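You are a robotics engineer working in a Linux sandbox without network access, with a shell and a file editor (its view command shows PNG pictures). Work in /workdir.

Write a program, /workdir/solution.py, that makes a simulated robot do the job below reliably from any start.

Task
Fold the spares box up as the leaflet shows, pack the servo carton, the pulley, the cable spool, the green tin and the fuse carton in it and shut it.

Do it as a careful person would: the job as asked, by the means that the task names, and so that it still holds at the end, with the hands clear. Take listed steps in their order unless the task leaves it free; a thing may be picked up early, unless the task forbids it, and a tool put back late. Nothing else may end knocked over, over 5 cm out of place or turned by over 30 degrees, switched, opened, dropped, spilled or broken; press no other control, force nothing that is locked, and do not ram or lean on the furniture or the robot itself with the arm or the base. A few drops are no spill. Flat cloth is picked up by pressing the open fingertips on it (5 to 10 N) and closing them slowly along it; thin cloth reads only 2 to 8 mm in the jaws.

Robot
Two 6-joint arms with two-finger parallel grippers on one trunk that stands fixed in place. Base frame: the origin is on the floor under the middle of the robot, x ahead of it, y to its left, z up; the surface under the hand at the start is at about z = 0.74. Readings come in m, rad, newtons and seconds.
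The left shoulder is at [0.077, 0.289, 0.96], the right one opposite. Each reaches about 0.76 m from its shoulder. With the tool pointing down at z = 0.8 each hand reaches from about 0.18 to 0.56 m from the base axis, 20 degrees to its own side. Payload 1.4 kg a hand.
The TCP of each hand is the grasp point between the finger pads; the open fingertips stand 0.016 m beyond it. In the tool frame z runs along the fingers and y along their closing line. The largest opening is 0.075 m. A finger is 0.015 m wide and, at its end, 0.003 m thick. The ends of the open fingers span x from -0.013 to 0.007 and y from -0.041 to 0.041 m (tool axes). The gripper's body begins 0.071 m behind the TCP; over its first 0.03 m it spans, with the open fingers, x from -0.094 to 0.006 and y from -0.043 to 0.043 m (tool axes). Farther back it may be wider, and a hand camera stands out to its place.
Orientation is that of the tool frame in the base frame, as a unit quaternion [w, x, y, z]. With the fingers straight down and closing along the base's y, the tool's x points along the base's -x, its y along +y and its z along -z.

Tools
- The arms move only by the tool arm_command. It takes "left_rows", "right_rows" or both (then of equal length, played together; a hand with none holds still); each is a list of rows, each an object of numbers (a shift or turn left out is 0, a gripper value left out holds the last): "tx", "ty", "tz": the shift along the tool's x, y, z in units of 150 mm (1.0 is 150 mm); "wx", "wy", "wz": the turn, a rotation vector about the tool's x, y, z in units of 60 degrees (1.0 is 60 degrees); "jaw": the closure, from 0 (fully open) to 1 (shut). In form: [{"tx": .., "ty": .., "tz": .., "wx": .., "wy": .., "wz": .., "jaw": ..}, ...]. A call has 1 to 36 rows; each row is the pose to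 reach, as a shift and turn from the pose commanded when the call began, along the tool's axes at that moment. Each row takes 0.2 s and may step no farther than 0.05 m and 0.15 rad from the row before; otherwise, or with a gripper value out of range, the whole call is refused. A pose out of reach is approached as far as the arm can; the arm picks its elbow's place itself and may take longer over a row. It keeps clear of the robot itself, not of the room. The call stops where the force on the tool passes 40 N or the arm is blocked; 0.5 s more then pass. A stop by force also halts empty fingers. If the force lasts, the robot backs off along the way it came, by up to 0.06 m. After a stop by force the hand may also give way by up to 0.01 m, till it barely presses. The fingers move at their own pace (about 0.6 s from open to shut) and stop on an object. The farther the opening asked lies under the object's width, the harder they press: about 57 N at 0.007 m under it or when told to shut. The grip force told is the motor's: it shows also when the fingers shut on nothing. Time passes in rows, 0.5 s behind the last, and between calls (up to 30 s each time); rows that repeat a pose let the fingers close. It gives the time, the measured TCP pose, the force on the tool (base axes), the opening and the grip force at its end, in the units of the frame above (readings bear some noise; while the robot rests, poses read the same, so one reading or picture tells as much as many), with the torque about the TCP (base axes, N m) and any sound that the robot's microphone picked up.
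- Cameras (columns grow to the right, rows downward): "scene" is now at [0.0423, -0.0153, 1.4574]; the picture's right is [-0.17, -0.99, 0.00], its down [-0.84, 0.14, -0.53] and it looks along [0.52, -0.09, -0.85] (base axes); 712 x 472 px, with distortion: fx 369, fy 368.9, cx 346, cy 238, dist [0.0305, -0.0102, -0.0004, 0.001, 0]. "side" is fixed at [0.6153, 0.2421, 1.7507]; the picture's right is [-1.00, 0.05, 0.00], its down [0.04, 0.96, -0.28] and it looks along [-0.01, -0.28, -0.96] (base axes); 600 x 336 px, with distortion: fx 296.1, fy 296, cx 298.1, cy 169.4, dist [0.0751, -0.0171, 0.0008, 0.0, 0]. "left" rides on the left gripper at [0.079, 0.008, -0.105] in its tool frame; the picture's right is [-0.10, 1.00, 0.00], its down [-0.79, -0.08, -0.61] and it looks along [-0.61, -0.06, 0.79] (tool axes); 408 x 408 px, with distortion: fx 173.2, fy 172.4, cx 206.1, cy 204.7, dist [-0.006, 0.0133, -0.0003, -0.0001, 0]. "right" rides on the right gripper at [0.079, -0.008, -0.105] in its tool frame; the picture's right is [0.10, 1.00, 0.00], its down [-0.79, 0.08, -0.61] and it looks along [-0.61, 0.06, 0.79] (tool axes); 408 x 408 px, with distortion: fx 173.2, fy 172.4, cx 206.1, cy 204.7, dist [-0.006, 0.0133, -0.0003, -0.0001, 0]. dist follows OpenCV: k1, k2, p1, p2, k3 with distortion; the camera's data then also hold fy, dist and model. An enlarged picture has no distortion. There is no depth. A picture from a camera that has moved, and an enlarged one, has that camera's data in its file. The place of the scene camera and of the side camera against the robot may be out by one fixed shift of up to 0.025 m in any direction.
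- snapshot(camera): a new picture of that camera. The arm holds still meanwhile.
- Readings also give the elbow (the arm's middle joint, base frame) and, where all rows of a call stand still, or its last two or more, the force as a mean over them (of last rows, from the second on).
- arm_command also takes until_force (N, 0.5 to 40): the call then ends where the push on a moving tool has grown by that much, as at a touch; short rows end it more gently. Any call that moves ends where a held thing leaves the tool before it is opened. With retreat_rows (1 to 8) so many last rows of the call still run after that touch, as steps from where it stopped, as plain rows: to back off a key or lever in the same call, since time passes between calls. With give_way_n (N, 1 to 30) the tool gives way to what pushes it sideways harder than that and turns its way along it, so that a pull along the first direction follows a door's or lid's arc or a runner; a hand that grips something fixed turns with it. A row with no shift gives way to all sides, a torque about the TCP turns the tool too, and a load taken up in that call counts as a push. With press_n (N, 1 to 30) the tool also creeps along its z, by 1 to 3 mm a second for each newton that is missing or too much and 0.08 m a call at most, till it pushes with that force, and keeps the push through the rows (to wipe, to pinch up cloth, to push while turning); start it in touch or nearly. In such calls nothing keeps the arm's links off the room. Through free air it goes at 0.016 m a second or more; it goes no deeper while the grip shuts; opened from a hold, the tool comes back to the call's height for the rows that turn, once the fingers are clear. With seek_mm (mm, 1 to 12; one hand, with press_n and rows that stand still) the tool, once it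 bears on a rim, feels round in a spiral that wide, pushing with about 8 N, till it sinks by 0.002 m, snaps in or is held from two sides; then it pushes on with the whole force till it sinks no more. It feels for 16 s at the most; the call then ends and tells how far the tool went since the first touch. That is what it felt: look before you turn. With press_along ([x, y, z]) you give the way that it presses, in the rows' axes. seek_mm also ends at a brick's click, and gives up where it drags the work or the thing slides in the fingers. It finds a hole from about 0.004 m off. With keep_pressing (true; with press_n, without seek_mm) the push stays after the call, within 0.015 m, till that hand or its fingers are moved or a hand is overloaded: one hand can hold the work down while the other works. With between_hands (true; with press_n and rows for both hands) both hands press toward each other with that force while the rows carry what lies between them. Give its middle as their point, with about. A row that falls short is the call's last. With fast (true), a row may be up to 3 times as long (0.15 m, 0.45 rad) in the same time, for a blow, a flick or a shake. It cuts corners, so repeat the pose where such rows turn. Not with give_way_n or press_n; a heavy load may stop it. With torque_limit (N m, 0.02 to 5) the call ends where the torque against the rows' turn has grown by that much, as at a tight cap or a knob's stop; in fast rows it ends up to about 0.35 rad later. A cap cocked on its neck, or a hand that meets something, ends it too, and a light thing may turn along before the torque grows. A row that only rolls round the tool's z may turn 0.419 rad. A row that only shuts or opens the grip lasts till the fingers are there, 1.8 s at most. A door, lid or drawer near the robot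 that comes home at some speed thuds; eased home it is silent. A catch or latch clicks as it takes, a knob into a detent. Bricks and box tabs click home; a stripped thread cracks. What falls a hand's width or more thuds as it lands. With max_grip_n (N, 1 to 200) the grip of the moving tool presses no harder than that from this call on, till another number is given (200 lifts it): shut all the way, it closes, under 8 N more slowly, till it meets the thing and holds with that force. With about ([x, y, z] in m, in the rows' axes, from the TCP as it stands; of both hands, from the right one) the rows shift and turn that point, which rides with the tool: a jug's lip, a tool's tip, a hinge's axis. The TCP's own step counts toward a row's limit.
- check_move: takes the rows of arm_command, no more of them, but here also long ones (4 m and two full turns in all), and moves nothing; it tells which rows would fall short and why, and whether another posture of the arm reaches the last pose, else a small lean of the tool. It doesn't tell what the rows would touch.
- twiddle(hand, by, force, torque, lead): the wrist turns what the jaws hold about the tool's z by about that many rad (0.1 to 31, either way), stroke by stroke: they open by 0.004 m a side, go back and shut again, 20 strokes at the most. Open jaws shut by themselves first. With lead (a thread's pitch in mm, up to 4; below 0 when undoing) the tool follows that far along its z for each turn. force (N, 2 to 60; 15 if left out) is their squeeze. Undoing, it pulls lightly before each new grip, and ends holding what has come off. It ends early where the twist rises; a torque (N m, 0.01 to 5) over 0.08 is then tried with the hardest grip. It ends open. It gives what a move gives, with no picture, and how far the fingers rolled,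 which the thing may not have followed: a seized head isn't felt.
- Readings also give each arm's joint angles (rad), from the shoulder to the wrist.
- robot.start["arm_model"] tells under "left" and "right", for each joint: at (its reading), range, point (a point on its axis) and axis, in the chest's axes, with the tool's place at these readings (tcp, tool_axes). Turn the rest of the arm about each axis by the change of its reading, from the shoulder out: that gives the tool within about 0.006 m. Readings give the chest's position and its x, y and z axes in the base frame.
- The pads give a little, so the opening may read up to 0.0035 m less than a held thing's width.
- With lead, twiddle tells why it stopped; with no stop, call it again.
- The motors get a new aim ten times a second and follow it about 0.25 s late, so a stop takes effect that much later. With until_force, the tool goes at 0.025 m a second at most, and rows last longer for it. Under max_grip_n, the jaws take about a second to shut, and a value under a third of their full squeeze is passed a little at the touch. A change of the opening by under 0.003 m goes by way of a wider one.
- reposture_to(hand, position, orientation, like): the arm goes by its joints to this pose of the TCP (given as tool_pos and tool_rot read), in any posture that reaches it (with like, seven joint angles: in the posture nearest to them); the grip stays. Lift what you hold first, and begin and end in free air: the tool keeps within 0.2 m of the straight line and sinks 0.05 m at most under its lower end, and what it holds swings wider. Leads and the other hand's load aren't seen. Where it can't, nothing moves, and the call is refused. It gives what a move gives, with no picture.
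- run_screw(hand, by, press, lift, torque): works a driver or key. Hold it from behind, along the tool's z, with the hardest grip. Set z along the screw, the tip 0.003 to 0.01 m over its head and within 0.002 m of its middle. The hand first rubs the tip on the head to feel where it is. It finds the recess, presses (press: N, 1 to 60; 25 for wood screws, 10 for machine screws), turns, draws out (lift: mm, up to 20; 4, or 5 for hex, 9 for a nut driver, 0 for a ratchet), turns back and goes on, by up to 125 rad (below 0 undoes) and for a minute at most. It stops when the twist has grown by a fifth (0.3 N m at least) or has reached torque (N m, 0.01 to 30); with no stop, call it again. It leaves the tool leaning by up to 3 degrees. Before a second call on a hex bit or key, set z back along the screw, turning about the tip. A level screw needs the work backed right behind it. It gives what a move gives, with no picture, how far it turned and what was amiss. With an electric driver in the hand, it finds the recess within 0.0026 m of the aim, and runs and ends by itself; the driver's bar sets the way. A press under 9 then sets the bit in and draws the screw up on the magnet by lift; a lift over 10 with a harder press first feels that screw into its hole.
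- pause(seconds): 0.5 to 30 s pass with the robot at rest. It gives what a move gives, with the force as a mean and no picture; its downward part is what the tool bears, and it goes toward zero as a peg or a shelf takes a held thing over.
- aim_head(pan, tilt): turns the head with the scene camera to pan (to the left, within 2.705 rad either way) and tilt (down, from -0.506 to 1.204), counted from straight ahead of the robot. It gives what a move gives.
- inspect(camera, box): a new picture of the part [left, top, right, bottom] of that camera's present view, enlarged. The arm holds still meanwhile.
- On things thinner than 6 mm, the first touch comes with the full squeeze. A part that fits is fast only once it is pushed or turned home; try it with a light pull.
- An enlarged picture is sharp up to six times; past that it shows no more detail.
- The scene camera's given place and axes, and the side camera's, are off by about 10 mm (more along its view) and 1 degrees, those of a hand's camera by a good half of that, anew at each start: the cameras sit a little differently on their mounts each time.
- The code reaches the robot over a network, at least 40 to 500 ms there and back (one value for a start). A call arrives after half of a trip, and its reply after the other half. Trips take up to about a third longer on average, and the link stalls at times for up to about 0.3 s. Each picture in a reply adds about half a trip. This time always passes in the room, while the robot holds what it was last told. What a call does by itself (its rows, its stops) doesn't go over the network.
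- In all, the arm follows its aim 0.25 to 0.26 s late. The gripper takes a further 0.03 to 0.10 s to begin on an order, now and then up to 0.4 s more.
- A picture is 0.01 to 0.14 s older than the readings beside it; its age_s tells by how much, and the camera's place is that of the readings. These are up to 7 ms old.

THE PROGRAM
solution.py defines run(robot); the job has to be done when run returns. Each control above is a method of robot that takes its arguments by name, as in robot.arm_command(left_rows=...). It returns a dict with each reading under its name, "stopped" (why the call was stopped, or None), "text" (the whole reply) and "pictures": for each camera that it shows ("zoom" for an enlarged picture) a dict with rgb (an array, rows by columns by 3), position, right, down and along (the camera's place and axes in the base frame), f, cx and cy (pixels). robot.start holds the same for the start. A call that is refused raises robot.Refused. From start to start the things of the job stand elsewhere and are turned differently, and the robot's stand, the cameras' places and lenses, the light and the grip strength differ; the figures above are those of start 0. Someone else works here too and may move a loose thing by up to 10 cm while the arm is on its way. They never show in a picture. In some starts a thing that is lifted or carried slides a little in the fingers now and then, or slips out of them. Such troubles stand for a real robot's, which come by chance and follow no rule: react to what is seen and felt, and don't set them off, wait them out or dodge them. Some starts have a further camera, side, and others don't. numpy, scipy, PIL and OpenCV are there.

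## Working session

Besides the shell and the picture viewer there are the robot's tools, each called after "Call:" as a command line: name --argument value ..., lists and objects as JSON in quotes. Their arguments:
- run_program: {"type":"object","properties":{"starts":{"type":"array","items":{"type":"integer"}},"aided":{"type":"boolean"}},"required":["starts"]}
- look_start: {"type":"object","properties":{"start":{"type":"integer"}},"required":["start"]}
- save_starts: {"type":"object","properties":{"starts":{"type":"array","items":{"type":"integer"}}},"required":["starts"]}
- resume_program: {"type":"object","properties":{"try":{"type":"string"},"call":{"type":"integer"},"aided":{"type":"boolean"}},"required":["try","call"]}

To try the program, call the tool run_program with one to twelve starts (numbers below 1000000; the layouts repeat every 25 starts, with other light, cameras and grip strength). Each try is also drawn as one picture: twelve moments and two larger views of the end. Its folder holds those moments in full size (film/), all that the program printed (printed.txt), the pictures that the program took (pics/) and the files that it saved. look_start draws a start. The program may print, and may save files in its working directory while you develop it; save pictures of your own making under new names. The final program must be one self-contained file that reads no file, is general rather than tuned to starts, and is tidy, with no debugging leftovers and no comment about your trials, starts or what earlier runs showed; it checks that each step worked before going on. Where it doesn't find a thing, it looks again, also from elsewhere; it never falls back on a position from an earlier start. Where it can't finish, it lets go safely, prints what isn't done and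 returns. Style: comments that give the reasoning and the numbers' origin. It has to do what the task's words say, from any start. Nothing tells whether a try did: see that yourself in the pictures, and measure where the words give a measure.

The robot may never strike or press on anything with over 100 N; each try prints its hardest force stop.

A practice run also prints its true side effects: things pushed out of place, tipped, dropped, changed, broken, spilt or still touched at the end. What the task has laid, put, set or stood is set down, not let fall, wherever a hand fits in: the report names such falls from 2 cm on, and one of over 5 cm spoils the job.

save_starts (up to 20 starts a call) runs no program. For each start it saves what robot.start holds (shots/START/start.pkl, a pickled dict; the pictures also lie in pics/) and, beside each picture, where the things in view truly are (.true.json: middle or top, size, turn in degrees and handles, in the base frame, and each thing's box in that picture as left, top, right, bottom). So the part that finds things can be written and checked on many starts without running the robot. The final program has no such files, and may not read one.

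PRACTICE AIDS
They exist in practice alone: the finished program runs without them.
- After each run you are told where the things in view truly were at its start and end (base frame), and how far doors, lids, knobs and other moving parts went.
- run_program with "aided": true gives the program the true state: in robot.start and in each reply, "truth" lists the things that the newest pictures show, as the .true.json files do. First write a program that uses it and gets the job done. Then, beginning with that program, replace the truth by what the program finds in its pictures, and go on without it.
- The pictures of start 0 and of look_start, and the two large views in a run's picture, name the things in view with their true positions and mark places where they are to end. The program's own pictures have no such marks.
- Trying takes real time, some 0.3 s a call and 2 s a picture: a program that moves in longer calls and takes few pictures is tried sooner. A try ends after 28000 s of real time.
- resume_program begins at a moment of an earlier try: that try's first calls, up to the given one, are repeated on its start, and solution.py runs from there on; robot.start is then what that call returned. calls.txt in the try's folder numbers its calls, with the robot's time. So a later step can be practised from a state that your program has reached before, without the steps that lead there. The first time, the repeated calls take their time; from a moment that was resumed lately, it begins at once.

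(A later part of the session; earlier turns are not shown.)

```bash
cd /workdir/dev; cat p7_job.py
```

```text
# ---------------------------------------------------------------- the job

# A step that scores this much is done where the box stands.
EASY = 14.0
# How often one move may fail before the job is given up.
PATIENCE = 5


class Job:
    def __init__(self, rig):
        self.rig, self.angles = rig, {}
        self.box = self.room = self.scene = None
        self.done, self.failures, self.move, self.rolled = set(), {}, None, False
        # Where the things were last seen, and where those that are packed stand in the box.
        self.things, self.packed = {}, {}
        # The tray's pose now and at the start, and whether it has been drawn from there.
        self.tray, self.home, self.drawn = None, None, False

    # ------------------------------------------------------------ looking

    def look_round(self):
        """Finds the blank, calibrates the arms and the scene camera on it, and maps the room."""
        rig = self.rig
        rig.take(rig.robot.aim_head(pan=0.0, tilt=1.0))
        pictures = [rig.picture('scene')]
        rig.play({hand: [Key(parked(hand), 75)] for hand in SIDE}, step=40, hold=1)
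        camera, why = pictures[0].told, 'the blank is not in view'
        for _ in range(4):
            pictures.append(rig.picture('scene'))
            before = find_blank(pictures[-1], camera)
            if before is None:
                continue
            box = camera @ inverse(before.camera)
            box = on_table(*box[:2, 3], yaw_of(box))
            # Till the camera is calibrated, things may stand 35 mm from where they seem to.
            self.room = Room(pictures, camera, box, doubt=35)
            try:
                self.box = calibrate(rig, self.room, box, pictures)
            except Failed as failure:
                why = str(failure)
                log('FAILED', why)
                self.park()
                continue
            pictures.append(rig.picture('scene'))
            after = fit_box(pictures[-1], before.camera, spread(25, 1.5), widest=5)
            corners = [pictures[-1].flat(apply(inverse(fit.camera), RIM[::100])) for fit in (before, after)]
            if after.share > 0.7 and np.abs(corners[0] - corners[1]).max() < 2.5:
                self.scene = self.box @ after.camera
                self.room = Room(pictures, self.scene, self.box)
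                self.tray = self.home = self.room.tray
                return
            why = 'the blank was moved meanwhile'
            log('FAILED', why)
        raise Failed(why)

    def fit(self, hand, doubt, guesses=({},)):
        """Lays the model over what a hand camera sees, from the best of these guesses at the creases in doubt."""
        camera, picture = self.rig[hand].camera, self.rig.picture(hand)
        doubt = {**{k: 6.0 for k, a in self.angles.items() if a and a != 90}, **doubt}
        # The things' colours would be taken for those of card and table.
        for name, T in self.packed.items():
            picture.hide(apply(inverse(camera) @ self.box @ T, THINGS[name].corners(CARD)))
        if self.rig[hand].load is not None:
            picture.hide(apply(inverse(camera) @ self.rig[hand].at, self.rig[hand].load))

        def best_fit(box):
            guess = inverse(box) @ camera
            cov = level_play(guess, 8, 3) + spread(1.0, 0.4)
            return max((fit_box(picture, guess, cov, {**self.angles, **more}, doubt, widest=14) for more in guesses), key=lambda fit: fit.count)

        fit = best_fit(self.box)
        if fit.share < 0.75:
            box = search_box(picture, camera, {**self.angles, **guesses[0]}, self.box)
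            fit = max(fit, fit if box is None else best_fit(box), key=lambda fit: fit.count)
        log('   fit', hand, fit.count, round(fit.share, 2), *[f"{''.join(w[0] for w in k.split())}{fit.angles[k]:.0f}({fit.doubt[k]:.0f})" for k in doubt if fit.doubt[k] < 0.8 * doubt[k]])
        return fit

    def refresh(self, hand, doubt=None, guesses=({},)):
        """Measures the box's place, and the creases in doubt, from the hand camera as it stands."""
        arm, key, fit = self.rig[hand], self.rig[hand].key, self.fit(hand, doubt or {}, guesses)
        # From close by, little of the outline may stand out against the table; from higher up there is more.
        if not fit.good:
            self.rise(hand, arm.at[2, 3] - TABLE_Z + 90)
            fit = self.fit(hand, doubt or {}, guesses)
            if not fit.good:
                raise Failed('the box does not look as it should')
        # Keep the spot under the fingers exact when the pose is laid flat on the table.
        seen = arm.camera @ inverse(fit.camera)
        spot = apply(inverse(seen), [*arm.at[:2, 3], TABLE_Z])
        self.box = on_table(*(arm.at[:3, 3] - rot(UP, yaw_of(seen)) @ spot)[:2], yaw_of(seen))
        log('   box', self.box[:2, 3], round(yaw_of(self.box), 1))
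        if arm.key is not key:
            self.rig.move(hand, key, hold=1)
        return fit

    def view(self, spot, distance, sights=(-UP,)):
        """Brings a hand camera to look at a spot (in the box frame); returns that hand."""
        ways = Ways(viewpoints(np.asarray(spot, float), distance, np.array(sights)), box_points(self.angles, also=self.shapes()))
        choice = choose(self.rig, self.room, self.box, ways)
        if choice is None:
            raise Failed('no hand can get a view there')
        self.park(other(choice.hand))
        self.go(choice.hand, choice.way.keys[0].within(self.box))
        return choice.hand

    def shapes(self):
        """The shapes that the box may spring or fall into at this stage, its last known one first."""
        if 'lid' in self.angles:
            shapes = [{'back': back, 'lid': lid} for back, lid in ((33, 0), (50, 25), (53, 50), (70, 70), (85, 85), (88, 92))]
        elif 'back' in self.angles:
            shapes = [{'floor': floor, 'back': back} for floor, back in ((33, 0), (42, 0), (0, 33), (15, 18), (0, 15), (0, 0))]
        elif 'top' in self.angles and 'front' not in self.done:
            bends = ((0, 25, 0), (15, 28, 0), (38, 28, 0)) + ((52, 45, 8), (52, 52, 45), (52, 48, 63), (89, 76, 104)) * self.rolled
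            shapes = [dict(zip(('front', 'top', 'inner'), bend)) for bend in bends]
        else:
            shapes = []
        return [{**self.angles, **shape} for shape in [{}, *shapes]]

    def relocate(self):
        """Finds the box with the scene camera, and measures it anew from above."""
        picture = self.rig.picture('scene')
        for near in (self.box, None):
            found = []
            for shape in self.shapes():
                box = search_box(picture, self.scene, shape, near)
                if box is not None:
                    guess = inverse(box) @ self.scene
                    found.append((fit_box(picture, guess, level_play(guess, 8, 3) + spread(1.0, 0.2), shape, widest=5).count, box, shape))
            if found:
                _, self.box, self.angles = max(found, key=lambda match: match[0])
                try:
                    return self.measure(self.view([0, 50, 0], 330))
                except Failed:
                    self.park()
        raise Failed('the box cannot be found')

    def measure(self, hand):
        """Measures every crease that is free to move and can be made out."""
        self.measure_shape(hand)
        doubt = {name: 15.0 for name, angle in self.angles.items() if angle != 90 and name in (*SIDES, *EARS, *TUCKS)}
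        fit = self.refresh(hand, doubt)
        self.angles.update({name: max(0.0, fit.angles[name]) for name in doubt if fit.doubt[name] < 4})

    def measure_shape(self, hand):
        """Finds out which of its possible shapes the box is in."""
        shapes = self.shapes()
        names = [name for name in ('front', 'top', 'inner', 'floor', 'back', 'lid') if len({shape.get(name) for shape in shapes}) > 1]
        fit = self.refresh(hand, dict.fromkeys(names, 10), shapes)
        self.angles.update({name: max(0.0, fit.angles.get(name, 0)) for name in names})
        if 'floor' in names:
            # Either the tray stands tipped or the lid is in the air.
            bend = max(fit.angles['floor'] + fit.angles['back'], 0)
            self.angles.update({'floor': bend, 'back': 0} if self.angles['floor'] > 20 else {'floor': 0, 'back': bend})

    def check_tipped(self, hand):
        self.measure_shape(hand)
        if not self.angles['floor']:
            raise Failed('the tray has fallen back')

    # ------------------------------------------------------------ getting about

    def go(self, hand, key):
        walls, back = box_points(self.angles), inverse(np.eye(4) if self.box is None else self.box)
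        travel(self.rig, self.room, hand, key, lambda points: walls.query(apply(back, points))[0])

    def park(self, *hands):
        for hand in hands or SIDE:
            if np.abs(gap(self.rig[hand].key.T, parked(hand))[:3]).max() > 10:
                self.go(hand, Key(parked(hand)))

    def rise(self, hand, height):
        """Lifts a hand to this height over the table. An arm at full stretch can do so only if it draws in as well."""
        arm = self.rig[hand]
        inwards, lift = unit((shoulder(hand) - arm.at[:3, 3]) * [1, 1, 0]), TABLE_Z + height - arm.at[2, 3]
        ends = [pose(inwards * mm + UP * lift * part) @ arm.at for part in (1, 0.6, 0.3) for mm in range(0, 61, 10)]
        if lift > 5:
            self.rig.move(hand, max(ends, key=lambda T: min(0.03, arm.model.slack(arm.model.joints_for(T)))), step=12, hold=1)

    def clear(self):
        """Lets go of whatever the hands touch, lifts them off the work and parks them."""
        for hand, arm in self.rig.arms.items():
            if arm.load is not None:
                self.put_aside(hand)
            arm.trim, low = np.zeros(6), arm.at[2, 3] < TABLE_Z + 110
            self.rig.move(hand, *[Key(arm.at, min(75.0, arm.width + 25 * low) if arm.width > 1 else 0)] * 3)
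            # The lid reaches up to 140 mm when it lifts off the table.
            self.rise(hand, 150 if 'back' in self.angles else 110)
            if arm.adrift:
                self.rig.jump(hand, arm.key.T)
        self.park()

    def take_hold(self, hand, key, grip=200):
        """Comes down to a key in the box frame, and either grips the wall there or presses on the card."""
        rig, key = self.rig, key.within(self.box)
        rig.move(hand, key.raised(40), key.raised(8), key.raised(0), step=14)
        if key.jaw == ASTRIDE:
            rig.grip(hand, 0, 5, max_grip_n=grip)
        # In some postures the joints' friction reads as 20 N and trips the force stop; a lighter press has to do then.
        for part in (1, 0.75, 0.55):
            stopped = rig.move(hand, Key(key.T, 0 if key.jaw == ASTRIDE else key.jaw, key.load[:3] * part), step=14, hold=1)
            T(self, hand, 'holds')
            if not stopped:
                return
        raise Failed(f'the {hand} hand could not take hold of the box')

    def let_go(self, hand, jaw, rise=70):
        key = self.rig[hand].key.raised(0)
        self.rig.move(hand, key, *[key.with_jaw(jaw)] * 3, key.raised(rise).with_jaw(jaw), hold=1)

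    def look_again(self, hand, planned, doubt):
        fit = self.refresh(hand, doubt)
        if np.linalg.norm(apply(self.box, RIM[::100]) - apply(planned, RIM[::100]), axis=1).max() > 45:
            raise Failed('the box is not where it was')
        return fit

    def begin(self, choice, doubt=None):
        """Brings the hand over its work and looks at it, with the other one parked or holding the box."""
        hand, helper, planned = choice.hand, other(choice.hand), self.box
        if choice.helps:
            self.park(hand)
            self.go(helper, choice.helps[0].keys[0].within(self.box))
            self.look_again(helper, planned, doubt)
            self.take_hold(helper, choice.helps[0].keys[1])
        else:
            self.park(helper)
        self.go(hand, choice.way.keys[0].within(self.box))
        return self.look_again(hand, planned, doubt)

    def end(self, choice):
        self.let_go(other(choice.hand), choice.helps[0].keys[1].jaw)

    def slide(self, path):
        """Drags the box along these poses, taking a new grip where an arm's range ends."""
        rig, grips = self.rig, slide_grips(self.angles, (0, -15, 15, -30, 30), (0, -30, 30))
        while len(path) > 1:
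            best = None
            for hand, arm in rig.arms.items():
                margins = np.minimum.accumulate(grips.margins(arm.model, self.room, path))
                values = np.where(margins >= TIGHT, margins - grips.cost + 4 * np.arange(len(path))[:, None], -np.inf)
                values[0], values[-1] = -np.inf, values[-1] + 8
                end, way = np.unravel_index(values.argmax(), values.shape)
                if values[end, way] > (best.score if best else -np.inf):
                    best, last = Choice(values[end, way], hand, grips.ways[way]), end
            if best is None:
                raise Failed('no hand can slide the box on')
            hand, key = best.hand, best.way.keys[1]
            self.begin(best)
            self.take_hold(hand, key, 40)
            # The table's friction is 0.4 of the press.
            drag = -0.4 * key.load[2] * unit(path[last][:3, 3] - path[0][:3, 3] + 1e-6)
            if rig.move(hand, *[Key(box @ key.T, None, key.load[:3] + drag) for box in path[1:last + 1]], step=12, turn=4, hold=1):
                raise Failed('the box would not slide')
            T(self, hand, f'slid {last}/{len(path) - 1}')
            self.box, path = path[last], path[last:]
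            rig.move(hand, Key(rig[hand].at))
            self.let_go(hand, key.jaw)
            (self.check_tipped if self.angles.get('floor') else self.refresh)(hand)

    def pending(self):
        """The moves that are left, in the leaflet's order; those of one group may go in any order."""
        done, tipped_up = self.done, self.angles.get('floor', 0) > 0
        tucks = [name for name in TUCKS if name not in done]
        groups = [[name for name in group if name not in done] for group in (SIDES, EARS, ['top'], ['front'])]
        # Wings and flap are folded while the tray stands tipped and the lid lies on the table.
        groups += [['back'] * bool(tucks and not tipped_up), tucks, ['floor'] * bool(tucks or tipped_up)]
        groups += [[name for name in group if name not in done] for group in (['things'], THINGS, ['count'], ['tray'], ['lid'])]
        return [group for group in groups if group]

    def next_move(self):
        """The easiest of the next moves and how to do it; the box is slid to a better place first if that helps."""
        names, *later = self.pending()
        steps = {name: self.packing(name) if name in THINGS else plan_step(name, self.angles) for name in names}
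        for name, step in steps.items():
            for ways in (step.ways, *step.helps):
                ways.shuffle(self.failures.get(name, 0))

        def easiest():
< truncated lines 280-341 >
...6 degrees; the flap is to stay springy.
            self.crease(name, choice, *((35.2, 47, 0) if name == 'flap' else (36.2, 86, 165)))
            self.rise(choice.hand, 150)
            self.measure_shape(choice.hand)
        elif name in EARS:
            self.ear(name, choice)
        elif name in THINGS:
            self.pack(name, choice)
        elif name == 'top':
            self.crease(name, choice, 50.4, 22)
        else:
            {'front': self.front, 'back': self.back, 'floor': self.lay_down, 'lid': self.shut}[name](choice)

    # ------------------------------------------------------------ folding

    def stroke(self, hand, s, length, rest, tilts):
        """Lifts a flap from its rest by tilting the hand. Returns the hand's tilt, or None if it was stopped."""
        rig, arm, press = self.rig, self.rig[hand], s.press

        def span(tilt):
            rise = min(length, s.inset * sin(max(tilt, 0)) + length * sin(rest))
            return s.inset * cos(tilt) + max(1.5, math.sqrt(length ** 2 - rise ** 2))

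        # The jaws take up their slack under a light press, since tips that slide under load trip the
        # force stop. The squeeze acts against the pinning tip's friction, about half of the press.
        reach, shove = span(0), press / 4 if rest < 15 else 0
        if (rig.move(hand, s.key(-3, 75, press=0, above=8), s.key(-3, 75, press=0, above=3), s.key(-3, 75, press=0),
                     *[s.key(-3, 75, press=6)] * 2, *[s.key(-3, reach, reach - 2, press=6)] * 4, s.key(-3, reach, reach - 2, press=press / 1.5),
                     *[s.key(-3, reach, reach - 2, shove=shove)] * 2, *[s.key(-3, reach, reach - 9, shove=shove)] * 2,
                     step=14, max_grip_n=0.46 * press + shove / 2)):
            T(self, hand, 'stopped')
            return None
        short = min(0.0, arm.width + 1.5 - span(0))
        stopped = rig.move(hand, *[s.key(t, span(t), span(t) + short - 9, shove=shove) for t in tilts])
        T(self, hand, f'stroke {span(tilts[-1]):.0f}')
        return None if stopped else tilts[-1]

    def press_over(self, hand, s, bend):
        """Presses a standing flap over, with the inner tip far enough in for the flap's edge to pass."""
        rig = self.rig
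        angles = np.linspace(90, bend, 6)
        if not rig.move(hand, s.key(0, 75, press=0, above=8), s.key(0, 75, press=0), *[s.key(0, 75, press=10)] * 2,
                        *[s.over(a, min(s.press, a / 7)) for a in angles], step=3, turn=4, hold=1, max_grip_n=20):
            rig.pause(SET)
        T(self, hand, f'over {bend:.0f}')
        rig.move(hand, s.over(120, 10), s.over(90, 8), s.key(10, 75, press=4), step=6)

    def crease(self, name, choice, length, least, bend=None):
        """Folds a flap that lies on the table till it rests at 'least' degrees or more.

        With a bend, it is stood up and then pressed over that far at least once; a bend of 0 only stands it up.
        """
        rig, hand, s = self.rig, choice.hand, choice.way.straddle
        creases = {name: 15, 'inner': 10} if name == 'top' else {name: 15}
        self.angles.setdefault(name, 0.0)
        up, closing = bend is not None, 22 if name == 'flap' else 34
        fit, presses, best = self.begin(choice, creases), 0, 0
        for _ in range(14):
            self.angles.update({k: max(0.0, fit.angles[k]) for k in creases})
            rest = self.angles[name] + 0.87 * self.angles['inner'] if name == 'top' else self.angles[name]
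            log('  rest', round(rest), changes(rig.reply))
            # Pressing it over again adds less each time, so the demand eases.
            if rest >= least - 2 * max(presses - 1, 0) and (presses or not bend):
                return
            if presses > 2 and rest < best + 1.5:
                break
            best = max(best, rest)
            if bend and rest > 50:
                s = s.moved(min(1.45 * length, 71 - length * cos(rest)), self.box)
                rig.move(hand, s.key(0, 75, press=0, above=55), s.key(0, 75, press=0, above=20))
                self.press_over(hand, s, bend)
                self.angles[name], presses = bend * KEPT, presses + 1
            else:
                s = s.moved(min(68.5 - length * cos(rest), 75 - length), self.box)
                rig.move(hand, s.key(-3, 75, press=0, above=20))
                # While the flap is flat, only the pad's last 3 mm bear on it, so that stroke is short. The
                # wall top shares its bend with the inner wall, and needs a long one to keep any of it.
                tilts = (0, 3, 6, 10, 14, 18) if rest < 6 else (2, 8, 13, 19, 25, 30)
                tilt = self.stroke(hand, s, length, rest, tilts if up else (*tilts, tilts[-1] / 2 + 18, 37)) or 0
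                if not tilt:
                    s.press = 19.0
                self.angles[name] = min(rest + 15, 45) if up else self.angles[name] + 8
                # Under about 25 degrees of rest, closing the jaws only drags the box along.
                if up and tilt and rest > 22 and not rig.move(hand, s.closed(min(30, closing)), s.closed(closing), step=3, hold=2):
                    self.angles[name] = 60
                if tilt and (self.angles[name] == 60 or not up):
                    rig.pause(SET / 2)
                    T(self, hand, 'held')
                rig.move(hand, s.key(tilt, 75, press=8), s.key(tilt / 3, 75, press=0, above=3))
            rig.move(hand, s.key(0, 75, press=0, above=70), hold=1)
            fit = self.refresh(hand, creases, [{}, {name: rest}])
            if fit.angles.get('floor', 0) < self.angles.get('floor', 0) - 10:
                self.check_tipped(hand)
        raise Failed(f'the {name} would not fold')

    def ear(self, name, choice):
        rig, hand, side = self.rig, choice.hand, PANELS[name][0]
        self.angles.setdefault(name, 0.0)
        self.angles[side] = min(self.begin(choice).angles[side], 89)
        keys = [key.within(self.box) for key in ear_keys(name, self.angles[side], choice.way.lean, choice.way.rolls, 10)[0]]
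        stopped = rig.move(hand, keys[0].raised(50), *keys, hold=1)
        T(self, hand, 'bent')
        if stopped or rig[hand].lag > 18:
            raise Failed(f'the {name} jammed')
        rig.settle(hand, within=2.5)
        rig.pause(SET)
        T(self, hand, 'held')
        rig.move(hand, keys[9].raised(0), keys[8].raised(0), keys[8].raised(60), hold=1)
        self.end(choice)
        fit = self.refresh(hand, {name: 15}, [{name: angle} for angle in (88, 45, 0)])
        T(self, hand, 'left')
        # An ear that is well in hardly shows against the card behind it.
        self.angles[name] = fit.angles[name] if fit.doubt[name] < 5 else 88
        if self.angles[name] < 65:
            raise Failed(f'the {name} sprang back')

    def front(self, choice):
        """Raises the front wall, rolls its top and the inner wall over the ears, and gets the tabs into their slots."""
        self.begin(choice)
        for _ in range(3):
            if self.angles.get('front', 0) < 27:
                self.raise_front(choice.hand, choice.way.shape)
        if self.angles['front'] < 27:
            raise Failed('the front wall would not stay up')
        clicks = self.rig.clicks
        self.roll_front(choice.hand, choice.way.shape)
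        locked = self.lock_front(choice, clicks + 2)
        if not locked:
            raise Failed('the tabs did not click home')
        self.angles.update(LEAVES['front'])

    def raise_front(self, hand, shape):
        rig, keys = self.rig, [key.within(self.box) for key in front_keys(RAISE, *shape)]
        rig.move(hand, keys[0].raised(50), keys[0], step=12, hold=1, max_grip_n=200)
        rig.settle(hand)
        if rig.move(hand, *keys[1:], step=6, hold=1):
            raise Failed('the front wall would not rise')
        T(self, hand, 'lift')
        rig.pause(SET / 2)
        start = front_keys(ROLL, *shape)[0].within(self.box)
        rig.move(hand, *[key.raised(0).with_jaw(30) for key in keys[-2:3:-1]], keys[4].raised(50).with_jaw(30), start.raised(40), hold=1)
        self.measure_shape(hand)
        T(self, hand, 'lifted')

    def astride(self, shape, z, opening, press=0.0):
        return front_keys([(-71 + opening / 2, z, 0, -press, 0, opening)], *shape)[0].within(self.box)

    def roll_front(self, hand, shape):
        """Ends with the doubled wall between the fingers, near its foot."""
        rig, arm = self.rig, self.rig[hand]
        keys = [key.within(self.box) for key in front_keys(roll_path(self.angles), *shape)]
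        rig.move(hand, keys[0].raised(40), keys[0], step=12, hold=1, max_grip_n=200)
        rig.settle(hand)
        self.rolled = True
        for k, key in enumerate(keys[1:-3]):
            if rig.move(hand, key, step=8, hold=1):
                raise Failed('the front wall would not roll')
            tab(self, hand, f'key {k + 1}')
        for _ in range(7):
            rig.move(hand, *keys[-3:-1], step=6, hold=1)
            height = arm.at[2, 3] - TABLE_Z
            tab(self, hand, 'down')
            # High up, a squeeze bends the inner wall down, so that the hand gets lower next time. Low down,
            # the tabs scrape over the floor, and they jam there unless the hand rises as it closes.
            rig.move(hand, self.astride(shape, min(height - 4, 38) if height > 25 else max(height + 8, 15), 10), step=3, hold=2)
            tab(self, hand, 'closed')
            if height <= 25 and arm.width < 15:
                return
            rig.move(hand, keys[-3].raised(height - 31), step=6)
        raise Failed('the inner wall would not go down')

    def lock_front(self, choice, clicks):
        """Squeezes the doubled wall while the other hand presses on its top. Tells whether both tabs have clicked."""
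        rig, hand, helper, shape = self.rig, choice.hand, other(choice.hand), choice.way.shape

        # A squeeze draws the tabs over their slots, but its friction keeps them from sinking; so it is eased in turns.
        def squeeze(*forces):
            for force in forces:
                rig.move(hand, self.astride(shape, 13, 10, 5).with_jaw(0 if force else 13), step=3, hold=6, max_grip_n=force or 200)
                tab(self, hand, f'SQUEEZE {force}')

        squeeze(0, 20)
        self.end(choice)
        self.box = pose(self.box[:3, 1] * (self.box[:3, 1] @ (rig[hand].at - rig[hand].key.T)[:3, 3])) @ self.box
        self.go(helper, choice.helps[1].keys[0].within(self.box))
        # Only a press on the top's inner edge counts, and the two hands may disagree by some millimetres on where
        # that is. The tabs click while the top still slopes by 10 degrees, so it is pressed twice in any case.
        for inwards in (0, 4, -3, 7):
            key = choice.helps[1].keys[1].within(self.box @ pose(inwards * EY))
            rig.move(helper, key.raised(12), hold=1)
            rig.settle(helper)
            rig.move(helper, key.raised(2), *[key.raised(0).towards(key, part) for part in (0.3, 0.6, 1)], step=4, hold=4)
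            tab(self, helper, 'PRESSED')
            squeeze(0, 30, 0, 200, 0, 20)
            rig.move(helper, key.raised(0), key.raised(12), hold=1)
            if inwards and rig.clicks >= clicks:
                break
        rig.move(helper, key.raised(45), hold=1)
        above = Key(rig[hand].at).raised(TABLE_Z + 87 - rig[hand].at[2, 3])
        for jaw in (13, ASTRIDE):
            rig.grip(hand, jaw, 2, max_grip_n=200)
        rig.move(hand, above.with_jaw(ASTRIDE), hold=1)
        tab(self, hand, 'left')
        return rig.clicks >= clicks

    def tip(self, choice):
        """Takes the tray through some angles by a side wall. It may turn in the pinch; then it is put back."""
        rig, hand, G, turns = self.rig, choice.hand, choice.way.G, choice.way.turns
        self.begin(choice)
        key = tipping(G, turns[0]).with_jaw(30).within(self.box)
        rig.move(hand, key.raised(50), key.raised(0), hold=1)
        rig.settle(hand, within=2.5)
        rig.grip(hand, 0, 6, max_grip_n=200)
        for start, deg in zip(turns, turns[1:]) if rig[hand].width > 1 else ():
            rig.move(hand, *[tipping(G, a).within(self.box) for a in np.linspace(start, deg, 9)[1:]], turn=5, hold=1)
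            T(self, hand, f'tipped {deg}')
            self.angles.update({'floor': deg, 'back': 0})
            if deg == max(turns):
                rig.pause(SET)
            elif deg > start:
                fit = self.fit(hand, {'floor': 10}, [{'floor': deg * part} for part in (1, 0.6, 0.2)])
                if fit.angles['floor'] + 3 * fit.doubt['floor'] < deg - 8:
                    rig.move(hand, *[tipping(G, a).within(self.box) for a in np.linspace(deg, deg - fit.angles['floor'], 4)], turn=5)
                    break
        self.let_go(hand, 30)
        self.angles.setdefault('back', 0.0)
        self.measure_shape(hand)
        T(self, hand, 'left')

    def back(self, choice):
        """Bends the back wall's crease by tipping the tray up. It stays tipped, with the lid flat on the table."""
        self.tip(choice)
        if not self.angles['floor']:
            raise Failed('the back wall would not stay bent')

    def lay_down(self, choice):
        self.tip(choice)
        if self.angles['floor']:
            raise Failed('the box would not stand level')

    def shut(self, choice):
        """Swings the lid over, tucks its flap in and presses it home, and then looks whether it stays."""
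        rig, rear, front = self.rig, choice.hand, other(choice.hand)
        log('shut', ints(10 * choice.way.R[:, 1]), ints(10 * choice.way.R[:, 2]), ints(10 * choice.helps[0].R[:, 1]), ints(10 * choice.helps[0].R[:, 2]), {k: round(self.angles.get(k, 0)) for k in ('back', 'lid', 'flap')})
        self.angles.setdefault('lid', 0.0)
        # From behind the lid there is little to see, so only the front hand looks.
        self.park(front)
        self.go(rear, choice.way.keys[0].within(self.box))
        self.go(front, choice.helps[0].keys[0].within(self.box))
        fit = self.look_again(front, self.box, {'back': 10, 'lid': 5})
        self.angles.update({name: max(0.0, fit.angles[name]) for name in ('back', 'lid')})
        hands = LidHands(rig, self.box, rear, choice.way.R, choice.helps[0].R)
        hands.j = self
        rows = swing_rows(self.angles['back'], self.angles['lid'])
        if self.angles['back'] + self.angles['lid'] <= AJAR:
            self.angles.update(back=53, lid=50)
            hands.swing(rows)
            if VARIANT() % 2 and not self.failures.get('lid'): raise Failed('TEST')
            hands.tuck()
        hands.press_home()
        self.angles.update(back=88, lid=92)
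        # From the side, a lid that gapes by 2 degrees stands out against the table.
        self.measure_shape(self.view([0, -40, 40], 290, [rot(EY, deg) @ -UP for deg in (-42, 42)]))
        if self.angles['back'] + self.angles['lid'] < 175:
            raise Failed('the lid does not stay shut')
```

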